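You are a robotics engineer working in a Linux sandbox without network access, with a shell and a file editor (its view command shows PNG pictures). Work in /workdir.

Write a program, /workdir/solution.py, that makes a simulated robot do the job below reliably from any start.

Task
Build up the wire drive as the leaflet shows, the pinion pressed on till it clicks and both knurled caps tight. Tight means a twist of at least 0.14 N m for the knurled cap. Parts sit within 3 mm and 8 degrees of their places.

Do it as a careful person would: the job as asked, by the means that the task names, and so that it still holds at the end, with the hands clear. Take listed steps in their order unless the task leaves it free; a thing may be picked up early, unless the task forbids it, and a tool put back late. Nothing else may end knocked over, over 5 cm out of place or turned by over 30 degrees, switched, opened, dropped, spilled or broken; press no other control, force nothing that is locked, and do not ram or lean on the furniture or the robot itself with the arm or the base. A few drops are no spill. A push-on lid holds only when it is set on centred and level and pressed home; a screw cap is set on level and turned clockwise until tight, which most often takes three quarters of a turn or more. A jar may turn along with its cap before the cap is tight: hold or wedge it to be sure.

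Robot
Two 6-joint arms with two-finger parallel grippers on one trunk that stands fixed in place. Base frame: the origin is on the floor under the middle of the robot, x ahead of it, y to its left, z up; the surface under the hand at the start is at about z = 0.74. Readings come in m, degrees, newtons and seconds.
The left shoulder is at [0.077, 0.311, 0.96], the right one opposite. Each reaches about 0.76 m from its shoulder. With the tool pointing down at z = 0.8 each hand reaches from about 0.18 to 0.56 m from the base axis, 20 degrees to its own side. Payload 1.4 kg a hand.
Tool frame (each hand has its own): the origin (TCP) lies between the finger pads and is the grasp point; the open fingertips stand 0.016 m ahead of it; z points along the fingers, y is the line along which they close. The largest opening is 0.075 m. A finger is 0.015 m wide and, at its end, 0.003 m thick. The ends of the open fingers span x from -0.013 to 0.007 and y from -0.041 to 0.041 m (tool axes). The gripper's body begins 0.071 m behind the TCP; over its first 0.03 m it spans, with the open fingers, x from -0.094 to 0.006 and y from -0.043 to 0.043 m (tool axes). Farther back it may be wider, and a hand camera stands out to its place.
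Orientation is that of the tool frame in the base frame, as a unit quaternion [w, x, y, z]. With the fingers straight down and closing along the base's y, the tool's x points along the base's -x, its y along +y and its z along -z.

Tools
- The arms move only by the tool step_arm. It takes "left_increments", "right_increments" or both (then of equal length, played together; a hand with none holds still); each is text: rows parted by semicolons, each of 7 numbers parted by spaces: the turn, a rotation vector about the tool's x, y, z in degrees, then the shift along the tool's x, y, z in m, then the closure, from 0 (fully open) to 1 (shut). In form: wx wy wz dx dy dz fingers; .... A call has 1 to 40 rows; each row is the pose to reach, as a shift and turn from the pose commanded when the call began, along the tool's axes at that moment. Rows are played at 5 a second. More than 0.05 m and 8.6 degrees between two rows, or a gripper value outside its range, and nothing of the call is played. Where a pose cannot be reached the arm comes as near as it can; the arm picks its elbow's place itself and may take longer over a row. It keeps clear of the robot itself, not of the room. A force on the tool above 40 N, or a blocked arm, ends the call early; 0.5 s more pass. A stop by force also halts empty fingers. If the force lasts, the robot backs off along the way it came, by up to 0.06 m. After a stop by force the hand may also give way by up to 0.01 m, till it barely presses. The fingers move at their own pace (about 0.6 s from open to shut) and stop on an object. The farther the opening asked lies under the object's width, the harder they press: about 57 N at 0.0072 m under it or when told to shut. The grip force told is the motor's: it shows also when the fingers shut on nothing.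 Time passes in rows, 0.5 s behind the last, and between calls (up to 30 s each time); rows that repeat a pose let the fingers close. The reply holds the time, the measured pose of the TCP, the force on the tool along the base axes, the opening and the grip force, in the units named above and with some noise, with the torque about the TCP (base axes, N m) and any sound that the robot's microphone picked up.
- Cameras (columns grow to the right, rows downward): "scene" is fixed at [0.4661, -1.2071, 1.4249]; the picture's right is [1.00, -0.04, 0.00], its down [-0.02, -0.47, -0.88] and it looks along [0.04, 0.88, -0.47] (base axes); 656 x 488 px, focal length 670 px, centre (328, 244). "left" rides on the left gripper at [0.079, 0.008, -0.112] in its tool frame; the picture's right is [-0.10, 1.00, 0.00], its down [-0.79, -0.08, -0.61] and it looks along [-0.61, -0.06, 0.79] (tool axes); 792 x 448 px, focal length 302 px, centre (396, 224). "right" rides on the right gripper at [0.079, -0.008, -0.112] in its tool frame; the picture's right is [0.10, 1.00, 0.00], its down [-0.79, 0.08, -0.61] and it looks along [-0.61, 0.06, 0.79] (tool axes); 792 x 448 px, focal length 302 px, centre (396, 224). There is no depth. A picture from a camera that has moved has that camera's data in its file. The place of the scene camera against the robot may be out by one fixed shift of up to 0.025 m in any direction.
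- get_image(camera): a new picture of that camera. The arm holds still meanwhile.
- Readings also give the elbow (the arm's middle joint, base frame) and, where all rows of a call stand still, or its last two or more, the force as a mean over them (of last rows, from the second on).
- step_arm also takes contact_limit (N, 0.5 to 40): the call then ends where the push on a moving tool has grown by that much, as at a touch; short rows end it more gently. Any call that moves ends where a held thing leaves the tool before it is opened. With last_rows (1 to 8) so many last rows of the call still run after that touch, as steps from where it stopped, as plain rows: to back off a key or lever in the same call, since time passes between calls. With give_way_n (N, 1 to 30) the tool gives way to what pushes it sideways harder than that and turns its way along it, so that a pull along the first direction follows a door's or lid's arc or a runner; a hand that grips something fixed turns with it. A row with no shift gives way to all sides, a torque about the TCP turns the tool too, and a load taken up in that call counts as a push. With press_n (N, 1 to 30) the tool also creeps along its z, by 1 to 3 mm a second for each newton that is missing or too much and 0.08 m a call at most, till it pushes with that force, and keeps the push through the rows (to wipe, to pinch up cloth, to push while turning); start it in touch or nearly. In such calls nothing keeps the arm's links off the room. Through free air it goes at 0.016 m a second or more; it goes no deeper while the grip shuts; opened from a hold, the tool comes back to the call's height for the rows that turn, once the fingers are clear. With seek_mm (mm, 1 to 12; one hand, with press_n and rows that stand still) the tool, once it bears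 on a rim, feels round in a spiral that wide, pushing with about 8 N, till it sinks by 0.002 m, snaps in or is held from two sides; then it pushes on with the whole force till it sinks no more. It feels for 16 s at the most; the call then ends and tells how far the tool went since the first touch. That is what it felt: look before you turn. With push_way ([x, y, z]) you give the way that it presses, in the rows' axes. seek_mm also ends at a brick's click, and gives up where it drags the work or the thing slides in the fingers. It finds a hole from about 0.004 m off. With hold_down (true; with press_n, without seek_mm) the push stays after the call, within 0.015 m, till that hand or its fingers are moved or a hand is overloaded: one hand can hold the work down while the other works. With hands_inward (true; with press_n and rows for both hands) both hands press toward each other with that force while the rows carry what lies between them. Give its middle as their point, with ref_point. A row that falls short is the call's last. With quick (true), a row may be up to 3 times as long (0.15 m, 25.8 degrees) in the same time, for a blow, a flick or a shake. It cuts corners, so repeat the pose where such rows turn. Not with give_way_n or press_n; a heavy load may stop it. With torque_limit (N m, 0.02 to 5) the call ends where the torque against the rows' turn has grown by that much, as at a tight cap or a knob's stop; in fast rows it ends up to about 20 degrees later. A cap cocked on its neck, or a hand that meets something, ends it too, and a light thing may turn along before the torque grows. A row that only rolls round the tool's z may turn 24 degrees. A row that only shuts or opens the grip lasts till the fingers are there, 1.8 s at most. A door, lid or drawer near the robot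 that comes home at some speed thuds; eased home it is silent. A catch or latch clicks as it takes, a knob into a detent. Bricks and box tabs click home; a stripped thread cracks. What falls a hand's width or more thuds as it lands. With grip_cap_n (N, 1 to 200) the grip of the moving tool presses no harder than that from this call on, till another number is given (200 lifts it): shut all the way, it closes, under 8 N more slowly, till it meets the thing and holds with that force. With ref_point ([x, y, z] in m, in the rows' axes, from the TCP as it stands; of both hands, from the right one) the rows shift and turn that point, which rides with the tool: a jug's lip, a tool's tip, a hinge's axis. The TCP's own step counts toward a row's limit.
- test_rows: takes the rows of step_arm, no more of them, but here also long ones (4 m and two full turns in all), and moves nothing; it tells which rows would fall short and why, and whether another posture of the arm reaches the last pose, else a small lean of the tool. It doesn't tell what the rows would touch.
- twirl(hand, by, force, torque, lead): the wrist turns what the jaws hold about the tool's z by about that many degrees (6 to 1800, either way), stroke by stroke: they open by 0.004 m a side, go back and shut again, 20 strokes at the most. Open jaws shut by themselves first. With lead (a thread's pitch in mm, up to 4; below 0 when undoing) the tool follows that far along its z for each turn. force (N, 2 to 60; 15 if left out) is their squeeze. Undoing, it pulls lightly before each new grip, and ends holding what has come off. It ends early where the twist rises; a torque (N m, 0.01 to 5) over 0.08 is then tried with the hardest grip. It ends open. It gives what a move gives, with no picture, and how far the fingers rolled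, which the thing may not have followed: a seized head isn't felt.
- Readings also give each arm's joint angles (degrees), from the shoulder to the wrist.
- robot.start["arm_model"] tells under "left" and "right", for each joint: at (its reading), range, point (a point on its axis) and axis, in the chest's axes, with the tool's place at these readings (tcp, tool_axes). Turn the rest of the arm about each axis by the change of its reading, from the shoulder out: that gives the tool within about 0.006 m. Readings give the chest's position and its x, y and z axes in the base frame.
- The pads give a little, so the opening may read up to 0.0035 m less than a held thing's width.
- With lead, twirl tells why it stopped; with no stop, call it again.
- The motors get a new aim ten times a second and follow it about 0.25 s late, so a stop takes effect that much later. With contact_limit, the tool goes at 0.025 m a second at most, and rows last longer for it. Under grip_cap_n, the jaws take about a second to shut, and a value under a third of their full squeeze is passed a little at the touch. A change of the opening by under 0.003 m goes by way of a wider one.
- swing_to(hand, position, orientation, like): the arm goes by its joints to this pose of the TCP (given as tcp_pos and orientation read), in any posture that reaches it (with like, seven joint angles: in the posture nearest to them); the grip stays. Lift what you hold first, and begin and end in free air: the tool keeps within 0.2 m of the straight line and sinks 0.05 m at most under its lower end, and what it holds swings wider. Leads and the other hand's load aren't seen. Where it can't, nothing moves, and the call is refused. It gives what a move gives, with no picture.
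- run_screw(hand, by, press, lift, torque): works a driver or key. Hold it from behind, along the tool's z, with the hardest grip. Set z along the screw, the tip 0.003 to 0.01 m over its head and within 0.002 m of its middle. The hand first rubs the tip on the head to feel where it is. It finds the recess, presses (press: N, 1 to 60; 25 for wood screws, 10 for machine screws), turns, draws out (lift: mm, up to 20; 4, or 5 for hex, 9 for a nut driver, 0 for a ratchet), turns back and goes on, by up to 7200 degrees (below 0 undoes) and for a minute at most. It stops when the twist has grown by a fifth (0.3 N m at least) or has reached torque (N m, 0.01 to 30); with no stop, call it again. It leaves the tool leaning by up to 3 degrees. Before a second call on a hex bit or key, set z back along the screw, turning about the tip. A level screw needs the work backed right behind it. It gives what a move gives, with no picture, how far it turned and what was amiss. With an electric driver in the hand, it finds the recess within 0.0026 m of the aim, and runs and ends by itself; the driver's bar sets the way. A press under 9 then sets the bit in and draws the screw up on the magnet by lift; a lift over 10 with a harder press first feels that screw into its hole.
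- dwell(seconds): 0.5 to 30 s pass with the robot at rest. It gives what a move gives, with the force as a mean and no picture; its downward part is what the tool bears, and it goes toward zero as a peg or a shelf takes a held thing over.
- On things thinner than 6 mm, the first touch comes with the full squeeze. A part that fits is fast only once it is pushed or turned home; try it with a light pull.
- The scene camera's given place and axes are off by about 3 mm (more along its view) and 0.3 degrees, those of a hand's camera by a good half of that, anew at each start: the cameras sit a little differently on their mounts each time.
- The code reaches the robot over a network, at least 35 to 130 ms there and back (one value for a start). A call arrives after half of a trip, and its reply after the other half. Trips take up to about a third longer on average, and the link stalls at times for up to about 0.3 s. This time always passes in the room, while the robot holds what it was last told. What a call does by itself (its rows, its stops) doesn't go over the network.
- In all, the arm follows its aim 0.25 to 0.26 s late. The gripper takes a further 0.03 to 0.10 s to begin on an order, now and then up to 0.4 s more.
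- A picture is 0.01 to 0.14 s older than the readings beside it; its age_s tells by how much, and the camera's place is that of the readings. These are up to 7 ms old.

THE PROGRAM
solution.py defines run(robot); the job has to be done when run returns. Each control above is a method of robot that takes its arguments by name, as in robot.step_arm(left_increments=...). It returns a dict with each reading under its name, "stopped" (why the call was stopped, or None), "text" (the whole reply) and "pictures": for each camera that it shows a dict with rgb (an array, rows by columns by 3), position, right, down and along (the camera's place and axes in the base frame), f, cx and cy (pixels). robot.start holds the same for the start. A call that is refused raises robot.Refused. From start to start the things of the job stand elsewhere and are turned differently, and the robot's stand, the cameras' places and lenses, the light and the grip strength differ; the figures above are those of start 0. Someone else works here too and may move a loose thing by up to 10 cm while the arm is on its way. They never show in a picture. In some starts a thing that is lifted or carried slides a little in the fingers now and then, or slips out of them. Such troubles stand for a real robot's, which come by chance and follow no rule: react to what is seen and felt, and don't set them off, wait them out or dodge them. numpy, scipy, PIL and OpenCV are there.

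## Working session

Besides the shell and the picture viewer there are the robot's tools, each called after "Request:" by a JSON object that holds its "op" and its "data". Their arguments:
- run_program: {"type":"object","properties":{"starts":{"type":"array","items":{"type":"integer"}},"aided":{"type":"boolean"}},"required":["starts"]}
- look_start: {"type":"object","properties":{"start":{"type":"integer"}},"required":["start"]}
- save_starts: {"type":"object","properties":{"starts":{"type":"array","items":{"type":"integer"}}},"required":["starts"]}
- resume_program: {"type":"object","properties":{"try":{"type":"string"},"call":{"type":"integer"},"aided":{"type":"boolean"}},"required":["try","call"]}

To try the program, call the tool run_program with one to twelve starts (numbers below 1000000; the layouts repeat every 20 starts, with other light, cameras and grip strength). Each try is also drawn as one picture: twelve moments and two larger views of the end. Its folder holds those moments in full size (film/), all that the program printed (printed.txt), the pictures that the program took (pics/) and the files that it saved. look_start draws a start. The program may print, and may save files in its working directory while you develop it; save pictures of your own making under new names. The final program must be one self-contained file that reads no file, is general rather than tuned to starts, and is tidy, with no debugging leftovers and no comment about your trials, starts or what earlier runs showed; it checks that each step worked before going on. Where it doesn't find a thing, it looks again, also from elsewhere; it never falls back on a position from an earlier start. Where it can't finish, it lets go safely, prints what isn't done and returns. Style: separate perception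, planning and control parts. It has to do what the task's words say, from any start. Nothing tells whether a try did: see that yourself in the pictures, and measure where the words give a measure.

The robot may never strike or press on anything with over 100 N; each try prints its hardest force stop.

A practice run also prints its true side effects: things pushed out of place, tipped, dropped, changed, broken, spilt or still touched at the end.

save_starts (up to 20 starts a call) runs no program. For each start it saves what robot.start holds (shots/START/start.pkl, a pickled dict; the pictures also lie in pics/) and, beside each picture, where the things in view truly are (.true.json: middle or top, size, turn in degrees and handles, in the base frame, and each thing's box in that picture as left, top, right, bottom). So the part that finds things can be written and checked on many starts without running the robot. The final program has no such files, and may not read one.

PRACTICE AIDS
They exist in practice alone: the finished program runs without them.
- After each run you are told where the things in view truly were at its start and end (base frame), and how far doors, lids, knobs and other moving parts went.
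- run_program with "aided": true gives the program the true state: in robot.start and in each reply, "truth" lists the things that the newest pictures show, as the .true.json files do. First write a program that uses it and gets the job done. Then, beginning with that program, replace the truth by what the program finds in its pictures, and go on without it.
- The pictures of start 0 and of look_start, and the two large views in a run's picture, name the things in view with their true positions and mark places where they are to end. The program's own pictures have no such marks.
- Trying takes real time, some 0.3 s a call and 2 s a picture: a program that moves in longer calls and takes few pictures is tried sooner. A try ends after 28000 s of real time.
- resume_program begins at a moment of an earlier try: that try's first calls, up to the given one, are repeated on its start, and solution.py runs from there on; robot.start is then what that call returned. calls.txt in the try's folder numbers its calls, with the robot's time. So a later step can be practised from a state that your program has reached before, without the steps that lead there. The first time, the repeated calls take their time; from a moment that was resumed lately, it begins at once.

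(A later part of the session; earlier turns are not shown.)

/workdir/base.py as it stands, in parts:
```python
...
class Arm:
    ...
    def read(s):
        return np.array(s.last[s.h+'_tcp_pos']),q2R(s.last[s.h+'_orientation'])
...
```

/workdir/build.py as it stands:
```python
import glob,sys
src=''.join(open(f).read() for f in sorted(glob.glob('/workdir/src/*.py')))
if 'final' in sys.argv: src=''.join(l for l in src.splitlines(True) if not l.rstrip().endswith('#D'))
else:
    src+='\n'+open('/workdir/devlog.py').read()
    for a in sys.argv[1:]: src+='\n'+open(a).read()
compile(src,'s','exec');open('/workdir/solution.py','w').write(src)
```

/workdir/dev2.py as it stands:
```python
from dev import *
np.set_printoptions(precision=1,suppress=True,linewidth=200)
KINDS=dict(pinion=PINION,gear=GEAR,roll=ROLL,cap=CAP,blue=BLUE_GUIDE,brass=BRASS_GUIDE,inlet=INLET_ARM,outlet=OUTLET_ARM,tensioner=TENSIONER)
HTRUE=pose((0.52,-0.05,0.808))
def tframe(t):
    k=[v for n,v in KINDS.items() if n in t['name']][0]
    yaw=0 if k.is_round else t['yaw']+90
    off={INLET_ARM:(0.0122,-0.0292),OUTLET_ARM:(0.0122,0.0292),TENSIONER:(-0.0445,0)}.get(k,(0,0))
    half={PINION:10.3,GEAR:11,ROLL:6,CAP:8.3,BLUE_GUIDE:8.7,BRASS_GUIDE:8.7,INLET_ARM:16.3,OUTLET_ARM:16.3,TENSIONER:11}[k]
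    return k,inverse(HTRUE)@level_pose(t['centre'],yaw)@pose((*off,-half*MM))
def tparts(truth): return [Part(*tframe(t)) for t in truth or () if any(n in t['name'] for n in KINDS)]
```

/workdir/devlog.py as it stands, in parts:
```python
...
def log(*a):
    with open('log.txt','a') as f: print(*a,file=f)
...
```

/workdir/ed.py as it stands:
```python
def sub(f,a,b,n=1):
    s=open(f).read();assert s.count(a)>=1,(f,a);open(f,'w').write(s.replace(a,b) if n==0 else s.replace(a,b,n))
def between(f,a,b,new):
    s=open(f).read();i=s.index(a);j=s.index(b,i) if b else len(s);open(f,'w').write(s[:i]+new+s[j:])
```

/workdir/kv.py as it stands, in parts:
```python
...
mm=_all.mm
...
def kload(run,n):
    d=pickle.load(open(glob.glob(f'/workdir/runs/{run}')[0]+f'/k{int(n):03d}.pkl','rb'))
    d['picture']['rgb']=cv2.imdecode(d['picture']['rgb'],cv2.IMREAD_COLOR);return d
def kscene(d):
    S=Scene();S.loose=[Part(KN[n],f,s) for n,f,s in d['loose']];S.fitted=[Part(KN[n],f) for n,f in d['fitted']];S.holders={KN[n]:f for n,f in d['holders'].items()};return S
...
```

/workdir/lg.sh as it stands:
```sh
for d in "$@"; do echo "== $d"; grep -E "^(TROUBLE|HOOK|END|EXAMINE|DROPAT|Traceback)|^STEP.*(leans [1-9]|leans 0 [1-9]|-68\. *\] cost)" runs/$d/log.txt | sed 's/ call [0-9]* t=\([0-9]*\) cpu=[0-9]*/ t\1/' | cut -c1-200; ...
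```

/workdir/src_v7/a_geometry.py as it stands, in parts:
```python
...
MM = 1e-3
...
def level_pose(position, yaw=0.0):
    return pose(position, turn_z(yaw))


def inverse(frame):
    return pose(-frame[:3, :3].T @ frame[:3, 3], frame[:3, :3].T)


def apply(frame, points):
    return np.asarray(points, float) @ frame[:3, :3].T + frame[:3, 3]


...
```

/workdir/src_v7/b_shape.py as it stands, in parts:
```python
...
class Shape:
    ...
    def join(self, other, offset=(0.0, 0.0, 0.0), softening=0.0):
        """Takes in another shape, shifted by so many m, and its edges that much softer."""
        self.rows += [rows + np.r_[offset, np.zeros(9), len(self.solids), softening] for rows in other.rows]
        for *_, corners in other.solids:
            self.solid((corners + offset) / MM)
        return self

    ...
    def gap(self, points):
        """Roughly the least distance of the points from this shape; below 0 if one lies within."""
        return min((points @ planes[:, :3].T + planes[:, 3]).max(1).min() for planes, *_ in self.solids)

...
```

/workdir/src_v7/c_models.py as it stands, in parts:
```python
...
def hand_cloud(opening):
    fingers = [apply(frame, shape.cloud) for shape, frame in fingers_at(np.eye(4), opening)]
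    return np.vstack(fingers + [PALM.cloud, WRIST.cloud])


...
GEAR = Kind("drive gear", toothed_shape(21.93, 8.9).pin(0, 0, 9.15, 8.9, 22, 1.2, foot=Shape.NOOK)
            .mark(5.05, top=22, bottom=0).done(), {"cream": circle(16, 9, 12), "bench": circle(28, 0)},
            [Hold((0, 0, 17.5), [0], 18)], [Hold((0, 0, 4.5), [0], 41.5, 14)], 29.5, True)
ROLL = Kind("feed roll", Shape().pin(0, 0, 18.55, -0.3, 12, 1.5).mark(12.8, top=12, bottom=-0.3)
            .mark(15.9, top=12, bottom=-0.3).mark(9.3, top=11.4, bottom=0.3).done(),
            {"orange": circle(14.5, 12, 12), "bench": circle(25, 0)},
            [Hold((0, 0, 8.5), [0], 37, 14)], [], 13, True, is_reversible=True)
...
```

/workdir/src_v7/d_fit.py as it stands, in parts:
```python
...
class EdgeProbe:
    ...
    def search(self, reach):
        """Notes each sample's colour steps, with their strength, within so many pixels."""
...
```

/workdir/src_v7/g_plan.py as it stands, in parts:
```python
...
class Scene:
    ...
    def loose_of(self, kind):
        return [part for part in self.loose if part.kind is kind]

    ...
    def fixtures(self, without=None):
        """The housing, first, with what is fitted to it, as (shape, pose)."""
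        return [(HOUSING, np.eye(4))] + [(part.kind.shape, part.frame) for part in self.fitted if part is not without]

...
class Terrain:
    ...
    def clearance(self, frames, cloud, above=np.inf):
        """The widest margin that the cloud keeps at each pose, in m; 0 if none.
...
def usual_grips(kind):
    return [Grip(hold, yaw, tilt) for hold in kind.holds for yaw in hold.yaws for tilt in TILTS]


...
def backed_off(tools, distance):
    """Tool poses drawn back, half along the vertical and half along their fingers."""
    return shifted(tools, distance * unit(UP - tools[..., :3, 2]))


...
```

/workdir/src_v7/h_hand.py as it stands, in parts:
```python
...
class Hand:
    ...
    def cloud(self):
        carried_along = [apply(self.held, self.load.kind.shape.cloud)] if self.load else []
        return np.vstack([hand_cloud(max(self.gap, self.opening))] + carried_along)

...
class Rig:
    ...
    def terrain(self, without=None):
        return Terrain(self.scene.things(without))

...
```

```bash
cd /workdir && ./lg.sh $(ls runs | grep ^042) | cut -c1-150; cat > tq.py <<'E'
import sys,re,glob
for d in sorted(glob.glob('/workdir/runs/%s*'%sys.argv[1])):
    L=open(d+'/log.txt').read().split('\n');out=[];hear=re.findall(r'heard: (\w+)',' '.join(L))
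    for i,l in enumerate(L):
        if "'grip_cap_n': 40" in l:
            ts=[]
            for m in L[i:]:
                g=re.search(r'T \[(.*?)\] gap ([\d.]+)',m)
                if g:
                    if float(g[2])>30: break
                    ts.append(int(float(g[1].split()[2])))
            out.append(ts)
    print(d[-8:],hear,out)
E
python tq.py 041; python tq.py 042
```

```text
== 042_start109
TROUBLE the part slipped out of the fingers t115
TROUBLE a pose is out of reach t116
EXAMINE drive gear [-58.2 126.7 -50.9] 3 [154, 151, 54, 149, 56] [-56.3 131.4 -57.3] lean 0.1  t138
TROUBLE the fingers missed the part t189
EXAMINE drive gear [-60.1 127.9 -51.2] 3 [156, 58, 156, 56, 154, 57] [-56.4 131.4 -57.4] lean 0.3  t209
END t886
== 042_start110
TROUBLE the grip does not suit the part as it lies t193
HOOK feed roll left [ 96.5 131.2 -68. ] [ 6.3 59.7  0. ] t193
STEP inlet pressure arm right hold 2 45 35 leans 0 0 yaws -25 -40 from [ 173.1 -213.8  -68. ] to [  40. -220.  -68.] cost 34 t726
TROUBLE the part slipped out of the fingers t758
EXAMINE inlet pressure arm [  31.7 -215.6  -49.8] 3 [269, 269, 269] [  32.  -214.5  -49.6] lean 48.7  t782
STEP inlet pressure arm right hold 5 330 -35 leans 49 0 yaws -55 -60 from [  17.1 -246.7  -46.2] to [-140. -160.  -68.] cost 39 t782
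EXAMINE inlet pressure arm [-119.7 -133.4  -51. ] 3 [291, 291, 291] [-120.2 -132.6  -50.9] lean 0.7  t840
END t974
== 042_start111
TROUBLE the part is no longer where it was t729
END t787
== 042_start112
END t815
== 042_start113
END t772
== 042_start114
TROUBLE the part slipped out of the fingers t740
EXAMINE tensioner [  80.7 -290.   -57.6] 3 [159, 125, 160, 159, 160, 83] [  81.7 -289.8  -61.4] lean 76.7  t762
STEP tensioner right hold 3 0 -155 leans 77 62 yaws -102 140 from [  80.2 -244.5  -60.2] to [ -20.  -340.   -60.9] cost 242 t762
EXAMINE tensioner [ -55.9 -352.3  -51.8] 3 [238, 216, 238, 142, 238, 143] [ -54.5 -352.   -56. ] lean 0.3  t810
END t874
== 042_start115
TROUBLE the part is no longer where it was t72
TROUBLE the part slipped out of the fingers t698
EXAMINE inlet pressure arm [ 131.9 -102.4  -52. ] 2 [169, 169, 16] [ 131.3 -102.6  -51.7] lean 0.2  t715
STEP inlet pressure arm right hold 2 45 35 leans 0 0 yaws 4 -20 from [ 145.3 -130.9  -68. ] to [ -80. -100.  -68.] cost 35 t715
END t858
== 042_start116
TROUBLE the part is no longer where it was t701
END t810
== 042_start117
END t785
== 042_start118
TROUBLE the part is no longer where it was t152
EXAMINE drive gear [-91.1 231.2 -49.5] 3 [118, 69, 118, -22, 117, 70] [-89.3 228.7 -55.2] lean 0.6  t171
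END t856
== 042_start122
END t802
== 042_start123
TROUBLE the part slipped out of the fingers t744
EXAMINE inlet pressure arm [  72.3 -210.2  -52.6] 3 [307, 306, 306] [  72.5 -209.7  -52.7] lean 0.4  t766
END t908
start106 ['snap'] [[-1, 51], [4, 70]]
start107 ['snap'] [[-2, 43], [5, 41]]
start108 ['snap'] [[14, 43], [1, 55]]
start119 ['snap'] [[2, 32, 55], [-3, 59]]
start124 ['snap'] [[-1, 28, 29, 46], [-7, 27, 38]]
start125 ['snap'] [[-15, 53], [-6, 30, 40]]
start109 ['snap', 'thud'] [[-2, 44], [0, 36]]
start110 ['snap'] [[-2, 36], [-4, 16, 41]]
start111 ['snap'] [[1, 39], [-9, 40]]
start112 ['snap'] [[2, 46], [-2, 47]]
start113 ['snap'] [[-2, 56], [5, 33, 49]]
start114 ['snap'] [[-2, 38], [3, 41]]
start115 ['snap'] [[-8, 53], [-2, 55]]
start116 ['snap'] [[16, 45], [-4, 45]]
start117 ['snap'] [[-16, 53], [4, 46]]
start118 ['snap'] [[-3, 32, 26, 32, 48], [2, 16, 37]]
start122 ['snap'] [[0, 35], [-6, 41]]
start123 ['snap'] [[0, 28, 32, 37], [8, 45]]
```

```bash
cd /workdir && grep -B22 -A30 "fingers missed" runs/041_start108/log.txt | grep -E "pic|STEP|at grip|contact_limit': 15" | cut -c1-170; echo; grep -B24 -A30 "fingers missed" runs/042_start109/log.txt | grep -E "pic|STEP|at grip|contact_limit': 1[05]|grip_cap" | cut -c1-170
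```

```text
  pic 34 call 98 t=156 cpu=30
STEP feed roll right hold 0 0 20 leans 0 0 yaws 60 30 from [-87.7  63.6 -68. ] to [ 0. 32.  9.] cost 5 call 98 t=156 cpu=30
  pic 35 call 101 t=167 cpu=31
  pic 36 call 103 t=170 cpu=32
    r rows 7 {'contact_limit': 15} miss [-1.9 -1.5  4.1] F [-5.5 -2.9  6.4] T [ 14. -51.  -3.] gap 50.6 
  at grip [-1.6 -0.9 3.8|-0.3 -0.0 -0.1]
  at grip [-3.3 -1.6 2.5|-0.7 0.6 -0.1]
  at grip [-3.0 -1.2 2.2|-0.3 0.1 -0.1]
  pic 37 call 110 t=179 cpu=32
  pic 38 call 112 t=183 cpu=34
  pic 39 call 114 t=187 cpu=34
  pic 40 call 116 t=191 cpu=35
STEP feed roll left hold 0 0 25 leans 0 0 yaws 0 -60 from [110.  305.2 -68. ] to [ 0. 32.  9.] cost 7 call 116 t=191 cpu=40
  pic 41 call 119 t=207 cpu=41
  pic 42 call 121 t=209 cpu=41
    l rows 7 {'contact_limit': 15} miss [-2.3  0.3  1.5] F [-4.5 -0.2  0.5] T [0. 4. 2.] gap 51.2 
  at grip [-2.0 -0.8 0.9|-0.0 0.3 -0.2]
  at grip [1.0 -0.3 0.3|0.1 0.0 -0.0]

  pic 34 call 96 t=169 cpu=39
STEP drive gear right hold 0 0 25 leans 0 0 yaws 29 20 from [-56.3 131.4 -68. ] to [  0. -32.   0.] cost 6 call 96 t=169 cpu=39
  pic 35 call 99 t=181 cpu=40
  pic 36 call 101 t=183 cpu=41
    r rows 7 {'contact_limit': 15} miss [-0.7  2.7  4.1] F [-3.2 -0.7  2.3] T [-11. -10.  -5.] gap 34.1 
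  at grip [-0.8 3.1 2.6|0.5 0.1 0.2]
    r rows 1 {'contact_limit': 10} miss [-1.   5.4  3. ] F [-1.8  2.1  2.2] T [-12.  -3.   3.] gap 34.1 
  at grip [-0.5 3.3 -0.1|1.1 -0.0 0.3]
    r rows 1 {'contact_limit': 10} miss [-0.7  3.8  1.1] F [-3.5 -1.4 -0.4] T [-2. -1.  4.] gap 34.3 
  at grip [-0.7 3.8 1.2|0.8 0.2 0.3]
  pic 37 call 107 t=191 cpu=41
  pic 38 call 109 t=196 cpu=44
  pic 39 call 111 t=199 cpu=44
  pic 40 call 114 t=209 cpu=44
STEP drive gear left hold 0 0 35 leans 0 0 yaws -22 -40 from [-56.4 131.4 -68. ] to [  0. -32.   0.] cost 7 call 114 t=209 cpu=50
  pic 41 call 116 t=217 cpu=50
  pic 42 call 118 t=220 cpu=51
    l rows 7 {'contact_limit': 15} miss [-1.6  1.1  0. ] F [-2.3  0.2  2.6] T [-3.  1. -1.] gap 34.6 
  at grip [0.6 1.4 -0.2|0.2 0.4 0.4]
    l rows 1 {'grip_cap_n': 200} miss [0.  0.2 0.3] F [ 0.1  0.4 -0.5] T [ 0. -2. -1.] gap 17.3 
  pic 43 call 121 t=223 cpu=51
```

```bash
cd /workdir && export OMP_NUM_THREADS=1 OPENBLAS_NUM_THREADS=1 && python kv.py 041_start108 36 042_start109 36 -f -o && cat > t42.py <<'E'
from kv import *
for run,n,kind,yaw,tilt in (('041_start108',36,ROLL,60,20),('042_start109',36,GEAR,29,25)):
    d=kload(run,n);S=kscene(d);p=min(S.loose_of(kind),key=lambda p:np.linalg.norm(p.middle-d['tool'][:3,3]))
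    g=[g for g in usual_grips(kind) if g.tilt==tilt][0];T=level_pose(p.frame[:3,3],yaw)@g.tool
    c=hand_cloud(d['gap']);pts=apply(T,c)
    gaps=np.array([min(sh.gap(apply(inverse(f),q[None])) for sh,f in S.fixtures()) for q in pts]);i=np.argsort(gaps)[:3]
    print(run,mm(gaps[i]),mm(c[i]).tolist(),mm(pts[i]).tolist())
    b=c[:,2]<-0.05;j=np.flatnonzero(b)[np.argsort(gaps[b])[:3]];print('   body',mm(gaps[j]),mm(c[j]).tolist(),mm(pts[j]).tolist())
E
python t42.py
```

```text
041_start108 [3.7 4.5 4.5] [[-52.0, -34.1, -36.8], [-51.0, -33.5, -36.0], [-51.0, -33.5, -36.0]] [[-41.3, 73.0, 3.7], [-42.1, 72.7, 2.6], [-42.1, 72.7, 2.6]]
   body [5.1 5.5 5.6] [[-75.1, -55.0, -61.0], [-68.8, -55.0, -61.0], [-75.1, -55.0, -68.3]] [[-16.5, 74.1, 34.3], [-19.4, 69.0, 32.1], [-17.7, 72.0, 41.2]]
042_start109 [2.9 3.1 3.5] [[-21.7, -26.7, -26.3], [-18.8, -25.3, -19.3], [-22.6, -25.9, -23.5]] [[-40.1, 109.8, -7.1], [-40.5, 111.1, -14.6], [-38.8, 111.5, -9.2]]
   body [12.5 14.4 14.7] [[-12.7, -39.8, -51.1], [-19.2, -39.4, -51.1], [-12.7, -41.6, -54.5]] [[-50.1, 89.3, 11.6], [-45.1, 92.5, 14.4], [-50.5, 87.1, 14.7]]
```

View /workdir/v/a.png

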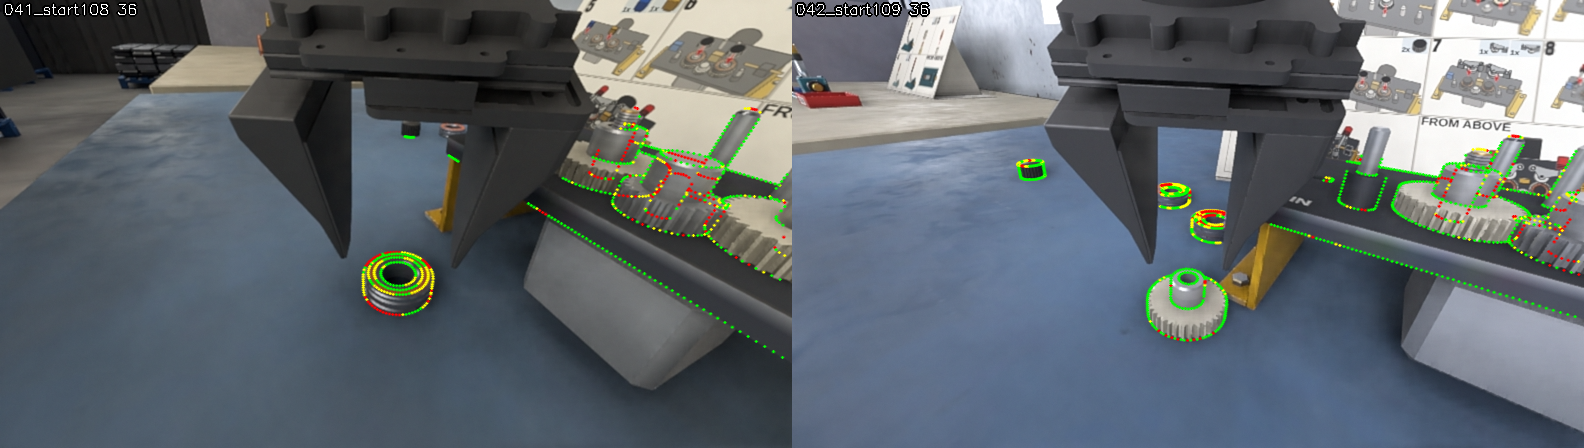

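```bash
cd /workdir && cat t3a.out t3b.out > plans_old.txt && PYTHONPATH=. python - <<'E'
from ed import *
between('src/g_plan.py','        free = terrain.clearance(tools, cloud[body]) - 2 * MM\n','    def costs(self, side','''        room = terrain.clearance(tools, cloud[body])
        free = room - 2 * MM
        for back in (0, 12 * MM, 25 * MM):
            free = np.minimum(free, terrain.clearance(backed_off(tools, back), cloud[~body], 0.8 * MM))
        costs = 3.0 * np.maximum(4 - free / MM, 0) + 0.4 * np.maximum(10 - room / MM, 0)
        return np.where(free < 0.5 * MM, np.inf, costs)

''')
E
export OMP_NUM_THREADS=1 OPENBLAS_NUM_THREADS=1; nproc; free -g | head -2; (ulimit -v 2500000; timeout 500 python t40.py "range(0,10)" all > t3a.out 2>&1) & sleep 3; (ulimit -v 2500000; timeout 500 python t40.py "range(10,20)" all > t3b.out 2>&1); wait; cat t3a.out t3b.out > plans_new.txt; python - <<'E'
import collections
c=collections.Counter()
for a,b in zip(open('/workdir/plans_old.txt'),open('/workdir/plans_new.txt')):
    for x,y in zip(a.strip().split('|'),b.strip().split('|')):
        if x.split()[:4]!=y.split()[:4]: c[x.strip()+' -> '+y.strip()]+=1
for k,v in c.items(): print(v,k)
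E
```

```text
1
               total        used        free      shared  buff/cache   available
Mem:               3           0           2           0           0           3
1 feed r h0 t30 c6 r59/41 -> feed l h0 t25 c6 r36/13
1 feed l h0 t35 c7 r55/23 -> feed r h0 t0 c6 r19/10
1 feed r h0 t20 c4 r32/15 -> feed r h0 t25 c5 r43/30
1 feed r h0 t20 c5 r50/15 -> feed r h0 t25 c6 r59/30
1 feed r h0 t25 c5 r43/30 -> feed l h0 t25 c6 r70/13
```

```bash
cd /workdir && python build.py && awk 'length>120 && !/#D$/' src/*.py
```

```text
(no output)
```

Request:
{"op": "run_program", "data": {"starts": [140,146,148,154,141,145,139,130,133,135,144,138]}}

```text
start 140: the program ran to its end; ended at 799 s after 307 calls; force stops 0; side effects: none; picture: runs/043_start140/film.png
truly, at the start (base frame, m): brass wire guide middle [0.49, -0.235, 0.766], turned -90.0 degrees; blue wire guide middle [0.49, -0.295, 0.766], turned -90.0 degrees; drive gear middle [0.429, 0.21, 0.751], turned -58.0 degrees; feed roll middle [0.441, 0.043, 0.746], turned -86.0 degrees; inlet pressure arm middle [0.632, -0.236, 0.756], turned -100.0 degrees; tensioner middle [0.452, -0.426, 0.751], turned 146.0 degrees; drive gear middle [0.525, 0.18, 0.751], turned -112.0 degrees; feed roll middle [0.592, 0.178, 0.746], turned -76.0 degrees; outlet pressure arm middle [0.625, -0.413, 0.756], turned -111.0 degrees; tensioner middle [0.556, -0.295, 0.751], turned 156.0 degrees; motor pinion middle [0.438, 0.101, 0.75], turned -95.0 degrees; knurled cap middle [0.47, 0.285, 0.748], turned -114.0 degrees; knurled cap middle [0.658, 0.375, 0.748], turned -64.0 degrees
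truly, at the end (base frame, m): brass wire guide middle [0.49, -0.235, 0.766], turned -90.0 degrees; blue wire guide middle [0.49, -0.295, 0.766], turned -90.0 degrees; feed roll middle [0.44, 0.043, 0.746], turned -85.0 degrees; inlet pressure arm middle [0.632, -0.236, 0.756], turned -100.0 degrees; tensioner middle [0.452, -0.426, 0.751], turned 146.0 degrees; drive gear middle [0.525, 0.18, 0.751], turned -112.0 degrees; feed roll middle [0.592, 0.178, 0.746], turned -76.0 degrees; outlet pressure arm middle [0.625, -0.413, 0.756], turned -111.0 degrees; tensioner middle [0.556, -0.295, 0.751], turned 156.0 degrees; knurled cap middle [0.658, 0.375, 0.748], turned -64.0 degrees
Not done: to fit: pinion, drive gear, drive gear, feed roll, feed roll, blue wire guide, brass wire guide, knurled cap, knurled cap, inlet pressure arm, outlet pressure arm, tensioner, tensioner (the fingers missed the part)

start 146: the program ran to its end; ended at 783 s after 430 calls; force stops 0; side effects: none; picture: runs/043_start146/film.png
truly, at the start (base frame, m): brass wire guide middle [0.49, -0.235, 0.766], turned -90.0 degrees; blue wire guide middle [0.49, -0.295, 0.766], turned -90.0 degrees; drive gear middle [0.415, 0.218, 0.751], turned -70.0 degrees; feed roll middle [0.436, 0.075, 0.746], turned -88.0 degrees; inlet pressure arm middle [0.701, -0.212, 0.756], turned -90.0 degrees; tensioner middle [0.466, -0.391, 0.751], turned -171.0 degrees; drive gear middle [0.448, 0.291, 0.751], turned -74.0 degrees; feed roll middle [0.651, 0.186, 0.746], turned -76.0 degrees; outlet pressure arm middle [0.579, -0.265, 0.756], turned -65.0 degrees; tensioner middle [0.573, -0.41, 0.751], turned 165.0 degrees; motor pinion middle [0.468, 0.142, 0.75], turned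 -129.0 degrees; knurled cap middle [0.582, 0.214, 0.748], turned -128.0 degrees; knurled cap middle [0.568, 0.312, 0.748], turned -103.0 degrees
truly, at the end (base frame, m): brass wire guide middle [0.539, -0.05, 0.817], turned -90.0 degrees; blue wire guide middle [0.539, 0.042, 0.817], turned -88.0 degrees; drive gear middle [0.52, -0.082, 0.819], turned -100.0 degrees; feed roll middle [0.52, -0.018, 0.823], turned -107.0 degrees; inlet pressure arm middle [0.56, -0.008, 0.824], turned -91.0 degrees; tensioner middle [0.555, 0.018, 0.834], turned -90.0 degrees; drive gear middle [0.52, -0.018, 0.819], turned -104.0 degrees; feed roll middle [0.52, -0.082, 0.823], turned -106.0 degrees; outlet pressure arm middle [0.56, -0.092, 0.824], turned -90.0 degrees; tensioner middle [0.555, -0.118, 0.834], turned -90.0 degrees; motor pinion middle [0.506, -0.05, 0.819], turned -149.0 degrees; knurled cap middle [0.52, -0.018, 0.839], turned -148.0 degrees; knurled cap middle [0.52, -0.082, 0.839], turned -144.0 degrees

start 148: the program ran to its end; ended at 845 s after 472 calls; force stops 0; side effects: none; picture: runs/043_start148/film.png
truly, at the start (base frame, m): brass wire guide middle [0.49, -0.235, 0.766], turned -90.0 degrees; blue wire guide middle [0.49, -0.295, 0.766], turned -90.0 degrees; drive gear middle [0.564, 0.17, 0.751], turned -108.0 degrees; feed roll middle [0.433, 0.012, 0.746], turned -84.0 degrees; inlet pressure arm middle [0.702, -0.264, 0.756], turned -117.0 degrees; tensioner middle [0.353, -0.272, 0.751], turned -146.0 degrees; drive gear middle [0.45, 0.286, 0.751], turned -68.0 degrees; feed roll middle [0.631, 0.254, 0.746], turned -80.0 degrees; outlet pressure arm middle [0.603, -0.289, 0.756], turned -128.0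 degrees; tensioner middle [0.463, -0.397, 0.751], turned 176.0 degrees; motor pinion middle [0.438, 0.107, 0.75], turned -126.0 degrees; knurled cap middle [0.576, 0.274, 0.748], turned -79.0 degrees; knurled cap middle [0.461, 0.356, 0.748], turned -98.0 degrees
truly, at the end (base frame, m): brass wire guide middle [0.539, -0.05, 0.817], turned -90.0 degrees; blue wire guide middle [0.539, 0.042, 0.817], turned -90.0 degrees; drive gear middle [0.52, -0.082, 0.819], turned -138.0 degrees; feed roll middle [0.519, -0.018, 0.823], turned -54.0 degrees; inlet pressure arm middle [0.56, -0.009, 0.824], turned -90.0 degrees; tensioner middle [0.555, 0.018, 0.834], turned -90.0 degrees; drive gear middle [0.52, -0.018, 0.819], turned -98.0 degrees; feed roll middle [0.52, -0.083, 0.823], turned -120.0 degrees; outlet pressure arm middle [0.56, -0.092, 0.824], turned -90.0 degrees; tensioner middle [0.555, -0.118, 0.834], turned -90.0 degrees; motor pinion middle [0.506, -0.05, 0.819], turned -145.0 degrees; knurled cap middle [0.52, -0.082, 0.839], turned -134.0 degrees; knurled cap middle [0.52, -0.018, 0.839], turned -162.0 degrees

start 154: the program ran to its end; ended at 786 s after 440 calls; force stops 0; side effects: none; picture: runs/043_start154/film.png
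truly, at the start (base frame, m): brass wire guide middle [0.49, -0.235, 0.766], turned -90.0 degrees; blue wire guide middle [0.49, -0.295, 0.766], turned -90.0 degrees; drive gear middle [0.401, 0.165, 0.751], turned -63.0 degrees; feed roll middle [0.44, 0.072, 0.746], turned -111.0 degrees; inlet pressure arm middle [0.568, -0.249, 0.756], turned -82.0 degrees; tensioner middle [0.397, -0.306, 0.751], turned 168.0 degrees; drive gear middle [0.509, 0.267, 0.751], turned -71.0 degrees; feed roll middle [0.557, 0.166, 0.746], turned -123.0 degrees; outlet pressure arm middle [0.603, -0.381, 0.756], turned -83.0 degrees; tensioner middle [0.515, -0.437, 0.751], turned 165.0 degrees; motor pinion middle [0.497, 0.147, 0.75], turned -77.0 degrees; knurled cap middle [0.69, 0.261, 0.748], turned -89.0 degrees; knurled cap middle [0.47, 0.366, 0.748], turned -71.0 degrees
truly, at the end (base frame, m): brass wire guide middle [0.539, -0.05, 0.817], turned -90.0 degrees; blue wire guide middle [0.539, 0.042, 0.817], turned -89.0 degrees; drive gear middle [0.52, -0.018, 0.819], turned -82.0 degrees; feed roll middle [0.52, -0.082, 0.823], turned -130.0 degrees; inlet pressure arm middle [0.558, -0.009, 0.824], turned -88.0 degrees; tensioner middle [0.554, -0.118, 0.834], turned -90.0 degrees; drive gear middle [0.52, -0.082, 0.819], turned -100.0 degrees; feed roll middle [0.52, -0.018, 0.823], turned -163.0 degrees; outlet pressure arm middle [0.56, -0.092, 0.824], turned -89.0 degrees; tensioner middle [0.555, 0.017, 0.834], turned -91.0 degrees; motor pinion middle [0.506, -0.05, 0.819], turned -97.0 degrees; knurled cap middle [0.52, -0.082, 0.839], turned -129.0 degrees; knurled cap middle [0.52, -0.018, 0.839], turned -121.0 degrees

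start 141: the program ran to its end; ended at 946 s after 548 calls; force stops 0; side effects: none; picture: runs/043_start141/film.png
truly, at the start (base frame, m): brass wire guide middle [0.49, -0.235, 0.766], turned -90.0 degrees; blue wire guide middle [0.49, -0.295, 0.766], turned -90.0 degrees; drive gear middle [0.412, 0.193, 0.751], turned -112.0 degrees; feed roll middle [0.564, 0.145, 0.746], turned -94.0 degrees; inlet pressure arm middle [0.616, -0.213, 0.756], turned -116.0 degrees; tensioner middle [0.463, -0.384, 0.751], turned -157.0 degrees; drive gear middle [0.502, 0.266, 0.751], turned -124.0 degrees; feed roll middle [0.643, 0.189, 0.746], turned -92.0 degrees; outlet pressure arm middle [0.638, -0.322, 0.756], turned -77.0 degrees; tensioner middle [0.565, -0.33, 0.751], turned -176.0 degrees; motor pinion middle [0.458, 0.014, 0.75], turned -67.0 degrees; knurled cap middle [0.581, 0.22, 0.748], turned -75.0 degrees; knurled cap middle [0.661, 0.354, 0.748], turned -99.0 degrees
truly, at the end (base frame, m): brass wire guide middle [0.539, -0.05, 0.817], turned -90.0 degrees; blue wire guide middle [0.539, 0.042, 0.817], turned -90.0 degrees; drive gear middle [0.52, -0.082, 0.819], turned -143.0 degrees; feed roll middle [0.519, -0.082, 0.823], turned 80.0 degrees; inlet pressure arm middle [0.56, -0.008, 0.824], turned -90.0 degrees; tensioner middle [0.555, 0.018, 0.834], turned -90.0 degrees; drive gear middle [0.52, -0.018, 0.819], turned -154.0 degrees; feed roll middle [0.519, -0.018, 0.823], turned -141.0 degrees; outlet pressure arm middle [0.56, -0.092, 0.824], turned -90.0 degrees; tensioner middle [0.555, -0.118, 0.834], turned -90.0 degrees; motor pinion middle [0.506, -0.05, 0.819], turned 74.0 degrees; knurled cap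 middle [0.52, -0.018, 0.839], turned -113.0 degrees; knurled cap middle [0.52, -0.082, 0.839], turned 163.0 degrees

start 145: the program ran to its end; ended at 974 s after 518 calls; force stops 0; side effects: none; picture: runs/043_start145/film.png
truly, at the start (base frame, m): brass wire guide middle [0.49, -0.235, 0.766], turned -90.0 degrees; blue wire guide middle [0.49, -0.295, 0.766], turned -90.0 degrees; drive gear middle [0.38, 0.168, 0.751], turned -104.0 degrees; feed roll middle [0.457, 0.003, 0.746], turned -59.0 degrees; inlet pressure arm middle [0.571, -0.249, 0.756], turned -83.0 degrees; tensioner middle [0.439, -0.38, 0.751], turned 175.0 degrees; drive gear middle [0.507, 0.289, 0.751], turned -106.0 degrees; feed roll middle [0.642, 0.228, 0.746], turned -54.0 degrees; outlet pressure arm middle [0.602, -0.399, 0.756], turned -86.0 degrees; tensioner middle [0.512, -0.408, 0.751], turned 161.0 degrees; motor pinion middle [0.611, 0.026, 0.75], turned -116.0 degrees; knurled cap middle [0.535, 0.201, 0.748], turned -65.0 degrees; knurled cap middle [0.707, 0.298, 0.748], turned -121.0 degrees
truly, at the end (base frame, m): brass wire guide middle [0.539, -0.05, 0.817], turned -90.0 degrees; blue wire guide middle [0.539, 0.042, 0.817], turned -90.0 degrees; drive gear middle [0.52, -0.018, 0.819], turned -114.0 degrees; feed roll middle [0.52, -0.083, 0.823], turned -101.0 degrees; inlet pressure arm middle [0.559, -0.009, 0.824], turned -88.0 degrees; tensioner middle [0.555, 0.018, 0.834], turned -90.0 degrees; drive gear middle [0.52, -0.082, 0.819], turned -146.0 degrees; feed roll middle [0.52, -0.018, 0.823], turned -114.0 degrees; outlet pressure arm middle [0.56, -0.092, 0.824], turned -89.0 degrees; tensioner middle [0.555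, -0.118, 0.834], turned -90.0 degrees; motor pinion middle [0.506, -0.05, 0.819], turned -133.0 degrees; knurled cap middle [0.52, -0.018, 0.839], turned -87.0 degrees; knurled cap middle [0.52, -0.082, 0.839], turned -161.0 degrees

start 139: the program ran to its end; ended at 868 s after 459 calls; force stops 0; side effects: none; picture: runs/043_start139/film.png
truly, at the start (base frame, m): brass wire guide middle [0.49, -0.235, 0.766], turned -90.0 degrees; blue wire guide middle [0.49, -0.295, 0.766], turned -90.0 degrees; drive gear middle [0.459, 0.13, 0.751], turned -69.0 degrees; feed roll middle [0.461, 0.02, 0.746], turned -119.0 degrees; inlet pressure arm middle [0.61, -0.256, 0.756], turned -77.0 degrees; tensioner middle [0.419, -0.341, 0.751], turned -179.0 degrees; drive gear middle [0.366, 0.184, 0.751], turned -121.0 degrees; feed roll middle [0.615, 0.192, 0.746], turned -88.0 degrees; outlet pressure arm middle [0.679, -0.388, 0.756], turned -82.0 degrees; tensioner middle [0.498, -0.385, 0.751], turned 179.0 degrees; motor pinion middle [0.615, 0.018, 0.75], turned -85.0 degrees; knurled cap middle [0.448, 0.198, 0.748], turned -80.0 degrees; knurled cap middle [0.547, 0.388, 0.748], turned -73.0 degrees
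truly, at the end (base frame, m): brass wire guide middle [0.539, -0.05, 0.817], turned -91.0 degrees; blue wire guide middle [0.539, 0.042, 0.817], turned -91.0 degrees; drive gear middle [0.52, -0.082, 0.819], turned -89.0 degrees; feed roll middle [0.52, -0.082, 0.823], turned -159.0 degrees; inlet pressure arm middle [0.56, -0.008, 0.824], turned -90.0 degrees; tensioner middle [0.555, 0.018, 0.834], turned -90.0 degrees; drive gear middle [0.52, -0.018, 0.819], turned -150.0 degrees; feed roll middle [0.519, -0.018, 0.823], turned -138.0 degrees; outlet pressure arm middle [0.56, -0.092, 0.824], turned -90.0 degrees; tensioner middle [0.554, -0.118, 0.834], turned 89.0 degrees; motor pinion middle [0.506, -0.05, 0.819], turned -73.0 degrees; knurled cap middle [0.52, -0.082, 0.839], turned -139.0 degrees; knurled cap middle [0.52, -0.018, 0.839], turned -123.0 degrees

start 130: the program ran to its end; ended at 964 s after 561 calls; force stops 0; side effects: none; picture: runs/043_start130/film.png
truly, at the start (base frame, m): brass wire guide middle [0.49, -0.235, 0.766], turned -90.0 degrees; blue wire guide middle [0.49, -0.295, 0.766], turned -90.0 degrees; drive gear middle [0.434, 0.092, 0.751], turned -93.0 degrees; feed roll middle [0.618, 0.083, 0.746], turned -66.0 degrees; inlet pressure arm middle [0.695, -0.234, 0.756], turned -116.0 degrees; tensioner middle [0.412, -0.397, 0.751], turned 151.0 degrees; drive gear middle [0.434, 0.323, 0.751], turned -76.0 degrees; feed roll middle [0.64, 0.202, 0.746], turned -93.0 degrees; outlet pressure arm middle [0.669, -0.4, 0.756], turned -76.0 degrees; tensioner middle [0.503, -0.388, 0.751], turned -171.0 degrees; motor pinion middle [0.574, 0.18, 0.75], turned -102.0 degrees; knurled cap middle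 [0.507, 0.278, 0.748], turned -116.0 degrees; knurled cap middle [0.494, 0.374, 0.748], turned -73.0 degrees
truly, at the end (base frame, m): brass wire guide middle [0.539, -0.05, 0.817], turned -90.0 degrees; blue wire guide middle [0.539, 0.042, 0.817], turned -90.0 degrees; drive gear middle [0.52, -0.018, 0.819], turned -113.0 degrees; feed roll middle [0.52, -0.082, 0.823], turned -26.0 degrees; inlet pressure arm middle [0.56, -0.008, 0.824], turned -90.0 degrees; tensioner middle [0.555, -0.118, 0.834], turned -90.0 degrees; drive gear middle [0.52, -0.082, 0.819], turned -116.0 degrees; feed roll middle [0.52, -0.017, 0.823], turned -140.0 degrees; outlet pressure arm middle [0.56, -0.092, 0.824], turned -90.0 degrees; tensioner middle [0.555, 0.018, 0.834], turned -90.0 degrees; motor pinion middle [0.506, -0.05, 0.819], turned -132.0 degrees; knurled cap middle [0.52, -0.082, 0.839], turned -162.0 degrees; knurled cap middle [0.52, -0.018, 0.839], turned -123.0 degrees

start 133: the program ran to its end; ended at 814 s after 450 calls; force stops 0; side effects: none; picture: runs/043_start133/film.png
truly, at the start (base frame, m): brass wire guide middle [0.49, -0.235, 0.766], turned -90.0 degrees; blue wire guide middle [0.49, -0.295, 0.766], turned -90.0 degrees; drive gear middle [0.415, 0.197, 0.751], turned -76.0 degrees; feed roll middle [0.624, 0.129, 0.746], turned -97.0 degrees; inlet pressure arm middle [0.595, -0.269, 0.756], turned -72.0 degrees; tensioner middle [0.364, -0.292, 0.751], turned 168.0 degrees; drive gear middle [0.391, 0.265, 0.751], turned -102.0 degrees; feed roll middle [0.625, 0.191, 0.746], turned -85.0 degrees; outlet pressure arm middle [0.736, -0.371, 0.756], turned -120.0 degrees; tensioner middle [0.513, -0.445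, 0.751], turned -147.0 degrees; motor pinion middle [0.442, 0.081, 0.75], turned -114.0 degrees; knurled cap middle [0.495, 0.206, 0.748], turned -55.0 degrees; knurled cap middle [0.577, 0.31, 0.748], turned -87.0 degrees
truly, at the end (base frame, m): brass wire guide middle [0.539, -0.05, 0.817], turned -90.0 degrees; blue wire guide middle [0.539, 0.042, 0.817], turned -90.0 degrees; drive gear middle [0.52, -0.018, 0.819], turned -97.0 degrees; feed roll middle [0.52, -0.082, 0.823], turned -117.0 degrees; inlet pressure arm middle [0.56, -0.009, 0.824], turned -90.0 degrees; tensioner middle [0.555, -0.118, 0.834], turned -90.0 degrees; drive gear middle [0.52, -0.082, 0.819], turned -133.0 degrees; feed roll middle [0.519, -0.018, 0.823], turned -126.0 degrees; outlet pressure arm middle [0.56, -0.092, 0.824], turned -90.0 degrees; tensioner middle [0.555, 0.018, 0.834], turned -90.0 degrees; motor pinion middle [0.506, -0.05, 0.819], turned -112.0 degrees; knurled cap middle [0.52, -0.082, 0.839], turned -75.0 degrees; knurled cap middle [0.52, -0.018, 0.839], turned -142.0 degrees

start 135: the program ran to its end; ended at 778 s after 429 calls; force stops 0; side effects: none; picture: runs/043_start135/film.png
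truly, at the start (base frame, m): brass wire guide middle [0.49, -0.235, 0.766], turned -90.0 degrees; blue wire guide middle [0.49, -0.295, 0.766], turned -90.0 degrees; drive gear middle [0.548, 0.178, 0.751], turned -80.0 degrees; feed roll middle [0.441, 0.089, 0.746], turned -109.0 degrees; inlet pressure arm middle [0.645, -0.157, 0.756], turned -95.0 degrees; tensioner middle [0.413, -0.371, 0.751], turned 151.0 degrees; drive gear middle [0.41, 0.238, 0.751], turned -64.0 degrees; feed roll middle [0.646, 0.226, 0.746], turned -122.0 degrees; outlet pressure arm middle [0.612, -0.273, 0.756], turned -104.0 degrees; tensioner middle [0.527, -0.417, 0.751], turned 175.0 degrees; motor pinion middle [0.455, 0.144, 0.75], turned -100.0 degrees; knurled cap middle [0.554, 0.246, 0.748], turned -82.0 degrees; knurled cap middle [0.501, 0.282, 0.748], turned -125.0 degrees
truly, at the end (base frame, m): brass wire guide middle [0.539, -0.05, 0.817], turned -90.0 degrees; blue wire guide middle [0.539, 0.042, 0.817], turned -90.0 degrees; drive gear middle [0.52, -0.082, 0.819], turned -110.0 degrees; feed roll middle [0.519, -0.018, 0.823], turned -118.0 degrees; inlet pressure arm middle [0.559, -0.009, 0.824], turned -88.0 degrees; tensioner middle [0.555, -0.119, 0.834], turned -91.0 degrees; drive gear middle [0.52, -0.018, 0.819], turned -84.0 degrees; feed roll middle [0.52, -0.083, 0.823], turned -152.0 degrees; outlet pressure arm middle [0.56, -0.092, 0.824], turned -90.0 degrees; tensioner middle [0.555, 0.018, 0.834], turned -90.0 degrees; motor pinion middle [0.506, -0.05, 0.819], turned -120.0 degrees; knurled cap middle [0.52, -0.018, 0.839], turned -105.0 degrees; knurled cap middle [0.52, -0.082, 0.839], turned -164.0 degrees

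start 144: the program ran to its end; ended at 878 s after 479 calls; force stops 0; side effects: none; picture: runs/043_start144/film.png
truly, at the start (base frame, m): brass wire guide middle [0.49, -0.235, 0.766], turned -90.0 degrees; blue wire guide middle [0.49, -0.295, 0.766], turned -90.0 degrees; drive gear middle [0.494, 0.217, 0.751], turned -115.0 degrees; feed roll middle [0.563, 0.148, 0.746], turned -97.0 degrees; inlet pressure arm middle [0.627, -0.138, 0.756], turned -92.0 degrees; tensioner middle [0.458, -0.414, 0.751], turned -177.0 degrees; drive gear middle [0.439, 0.284, 0.751], turned -82.0 degrees; feed roll middle [0.666, 0.159, 0.746], turned -78.0 degrees; outlet pressure arm middle [0.576, -0.292, 0.756], turned -74.0 degrees; tensioner middle [0.612, -0.421, 0.751], turned -179.0 degrees; motor pinion middle [0.417, 0.144, 0.75], turned -121.0 degrees; knurled cap middle [0.5, 0.28, 0.748], turned -105.0 degrees; knurled cap middle [0.572, 0.287, 0.748], turned -112.0 degrees
truly, at the end (base frame, m): brass wire guide middle [0.539, -0.05, 0.817], turned -89.0 degrees; blue wire guide middle [0.539, 0.042, 0.817], turned -90.0 degrees; drive gear middle [0.52, -0.018, 0.819], turned -126.0 degrees; feed roll middle [0.519, -0.018, 0.823], turned -137.0 degrees; inlet pressure arm middle [0.56, -0.008, 0.824], turned -90.0 degrees; tensioner middle [0.555, 0.018, 0.834], turned -90.0 degrees; drive gear middle [0.52, -0.082, 0.819], turned -123.0 degrees; feed roll middle [0.52, -0.083, 0.823], turned -99.0 degrees; outlet pressure arm middle [0.56, -0.092, 0.824], turned -90.0 degrees; tensioner middle [0.555, -0.119, 0.834], turned -91.0 degrees; motor pinion middle [0.506, -0.05, 0.819], turned -141.0 degrees; knurled cap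 middle [0.52, -0.082, 0.839], turned -145.0 degrees; knurled cap middle [0.52, -0.018, 0.839], turned -152.0 degrees

start 138: the program ran to its end; ended at 910 s after 523 calls; force stops 0; side effects: none; picture: runs/043_start138/film.png
truly, at the start (base frame, m): brass wire guide middle [0.49, -0.235, 0.766], turned -90.0 degrees; blue wire guide middle [0.49, -0.295, 0.766], turned -90.0 degrees; drive gear middle [0.42, 0.103, 0.751], turned -104.0 degrees; feed roll middle [0.596, 0.153, 0.746], turned -119.0 degrees; inlet pressure arm middle [0.597, -0.263, 0.756], turned -79.0 degrees; tensioner middle [0.427, -0.289, 0.751], turned -166.0 degrees; drive gear middle [0.516, 0.197, 0.751], turned -54.0 degrees; feed roll middle [0.663, 0.199, 0.746], turned -99.0 degrees; outlet pressure arm middle [0.724, -0.369, 0.756], turned -103.0 degrees; tensioner middle [0.535, -0.443, 0.751], turned -168.0 degrees; motor pinion middle [0.401, 0.016, 0.75], turned -88.0 degrees; knurled cap middle [0.598, 0.215, 0.748], turned -104.0 degrees; knurled cap middle [0.466, 0.284, 0.748], turned -116.0 degrees
truly, at the end (base frame, m): brass wire guide middle [0.539, -0.05, 0.817], turned -90.0 degrees; blue wire guide middle [0.539, 0.042, 0.817], turned -90.0 degrees; drive gear middle [0.52, -0.018, 0.819], turned -124.0 degrees; feed roll middle [0.52, -0.018, 0.823], turned -160.0 degrees; inlet pressure arm middle [0.559, -0.008, 0.824], turned -89.0 degrees; tensioner middle [0.555, -0.118, 0.834], turned -90.0 degrees; drive gear middle [0.52, -0.082, 0.819], turned -84.0 degrees; feed roll middle [0.52, -0.082, 0.823], turned -129.0 degrees; outlet pressure arm middle [0.56, -0.092, 0.824], turned -90.0 degrees; tensioner middle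 [0.555, 0.018, 0.834], turned -90.0 degrees; motor pinion middle [0.506, -0.05, 0.819], turned -9.0 degrees; knurled cap middle [0.52, -0.018, 0.839], turned -133.0 degrees; knurled cap middle [0.52, -0.082, 0.839], turned -156.0 degrees
```

```bash
cd /workdir && ./lg.sh $(ls runs | grep ^043) | grep -v ^EXAMINE | cut -c1-135; echo; grep -E "^(fingers|have pin|STEP|TROUBLE|EXAMINE)|new pinion|gone pinion" runs/043_start140/log.txt | cut -c1-150 | head -24
```

```text
== 043_start130
TROUBLE the grip does not suit the part as it lies t186
TROUBLE the part does not go onto its seat t256
TROUBLE the grip does not suit the part as it lies t270
TROUBLE the part is no longer where it was t559
STEP inlet pressure arm right hold 2 45 35 leans 0 0 yaws -26 -40 from [ 170.4 -216.7  -68. ] to [  40. -220.  -68.] cost 31 t747
TROUBLE the part slipped out of the fingers t837
STEP tensioner right hold 2 0 5 leans 74 0 yaws -60 20 from [  30.3 -189.7  -60.3] to [  40. -280.  -68.] cost 25 t858
END t964
== 043_start133
TROUBLE the part is no longer where it was t79
END t814
== 043_start135
END t778
== 043_start138
TROUBLE the part does not go onto its seat t296
END t910
== 043_start139
HOOK pinion left [ 93.9  67.4 -68. ] [-3.  84.9  0. ] t62
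TROUBLE the part slipped out of the fingers t781
END t868
== 043_start140
TROUBLE the part slipped out of the fingers t89
TROUBLE the part was not found t372
TROUBLE the part was not found t629
STEP pinion left hold 0 0 75 leans 41 20 yaws -19 60 from [158.7 140.5 -63.6] to [-80. 200. -63.] cost 168 t780
TROUBLE the fingers missed the part t793
END t799
== 043_start141
TROUBLE the part slipped out of the fingers t237
END t946
== 043_start144
TROUBLE the part is no longer where it was t113
HOOK inlet pressure arm right [ 117.4 -116.1  -68. ] [-14.5 -58.2   0. ] t697
STEP inlet pressure arm right hold 2 45 30 leans 0 0 yaws -1 20 from [ 106.9 -162.7  -68. ] to [ -80. -100.  -68.] cost 35 t719
END t878
== 043_start145
HOOK pinion left [ 90.3  75.8 -68. ] [ 3.  84.9  0. ] t60
TROUBLE the part slipped out of the fingers t108
HOOK pinion left [ 80.6 158.9 -51.9] [ 6.3 59.7  0. ] t128
TROUBLE the arm fell short of its aim t613
TROUBLE the part slipped out of the fingers t910
STEP tensioner right hold 0 0 25 leans 16 0 yaws -93 0 from [   9.5 -269.   -65.7] to [-10. -68.  15.] cost 9 t932
END t974
== 043_start146
END t783
== 043_start148
END t845
== 043_start154
END t786

fingers 0.95 [1.5 -1.1 -2.6|-0.0 0.0 0.0]
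fingers 0.92 [2.0 2.2 -3.2|0.0 0.0 -0.0]
  new pinion 0.60 [-81.5 152.8 -68. ] 0 []
have pinion 0.72 [-82.7 148.7 -68. ] 0 
STEP pinion right hold 0 0 20 leans 0 0 yaws 50 30 from [-82.7 148.7 -68. ] to [-14.   0.   0.] cost 4 call 31 t=61 cpu=20
TROUBLE the part slipped out of the fingers call 41 t=89 cpu=22
EXAMINE pinion [82.3 82.8 15.5] 3 [-4, -25] [75.8 82.9 18.4] lean 143.4  call 54 t=116 cpu=28
EXAMINE pinion [133.1 266.6 -53.9] 3 [33, -7, -8, 26, 31, 8] [126.2 251.6 -58.7] lean 42.9  call 64 t=148 cpu=37
EXAMINE pinion [201.3  26.9 -52.4] 1 [] call 69 t=168 cpu=42
EXAMINE pinion [-40.7 -93.   17.9] 3 [-36, -30] [ -14.5 -126.6   12.6] lean 111.2  call 77 t=189 cpu=49
EXAMINE pinion [241.4 -81.7 -53.3] 1 [17, 9] [ 258.2 -115.2  -53.7] lean 92.7  call 81 t=203 cpu=54
EXAMINE pinion [ 261.4 -114.3  -54.1] 0 [] call 83 t=208 cpu=57
EXAMINE pinion [ 70.9 124.9  13.5] 3 [-14] [87.2 99.7 16.8] lean 40.9  call 92 t=233 cpu=61
EXAMINE pinion [-66.8  11.6  23.1] 3 [-38, -43] [-57.9  53.2  11.3] lean 126.2  call 101 t=256 cpu=68
EXAMINE pinion [ 258.6 -129.4  -49.5] 0 [] call 103 t=264 cpu=70
EXAMINE pinion [ 241.2 -115.5  -51.7] 1 [18, 11] [ 254.6 -115.7  -51.1] lean 89.1  call 107 t=276 cpu=74
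EXAMINE pinion [119.1 251.2 -52.6] 3 [6, 13, 1, -17, -27] [133.8 263.5 -56.6] lean 87.4  call 118 t=303 cpu=83
EXAMINE pinion [-54.   69.5   5.1] 3 [-41, -24] [-65.8  19.6  15.4] lean 133.2  call 128 t=329 cpu=91
EXAMINE pinion [123.6 254.5 -52.2] 3 [11, -3, 3, -9, -21] [123.5 251.9 -55.2] lean 41.1  call 138 t=352 cpu=99
EXAMINE pinion [153.5 160.7 -43. ] 3 [16, 27, -2, 4, -34] [163.4 145.6 -56.8] lean 43.2  call 146 t=372 cpu=107
TROUBLE the part was not found call 146 t=372 cpu=107
EXAMINE pinion [126.5 272.  -53.1] 3 [25, -3, 33, 11, 35] [137.3 210.7 -56.5] lean 41.9  call 154 t=390 cpu=113
EXAMINE pinion [132.  264.6 -52.8] 3 [12, -23, 6, 30, -11, -35] [133.1 256.1 -65.1] lean 45.0  call 162 t=409 cpu=120
EXAMINE pinion [204.6  36.  -55.9] 1 [10] [192.9  -3.4 -54.8] lean 143.5  call 167 t=427 cpu=125
```

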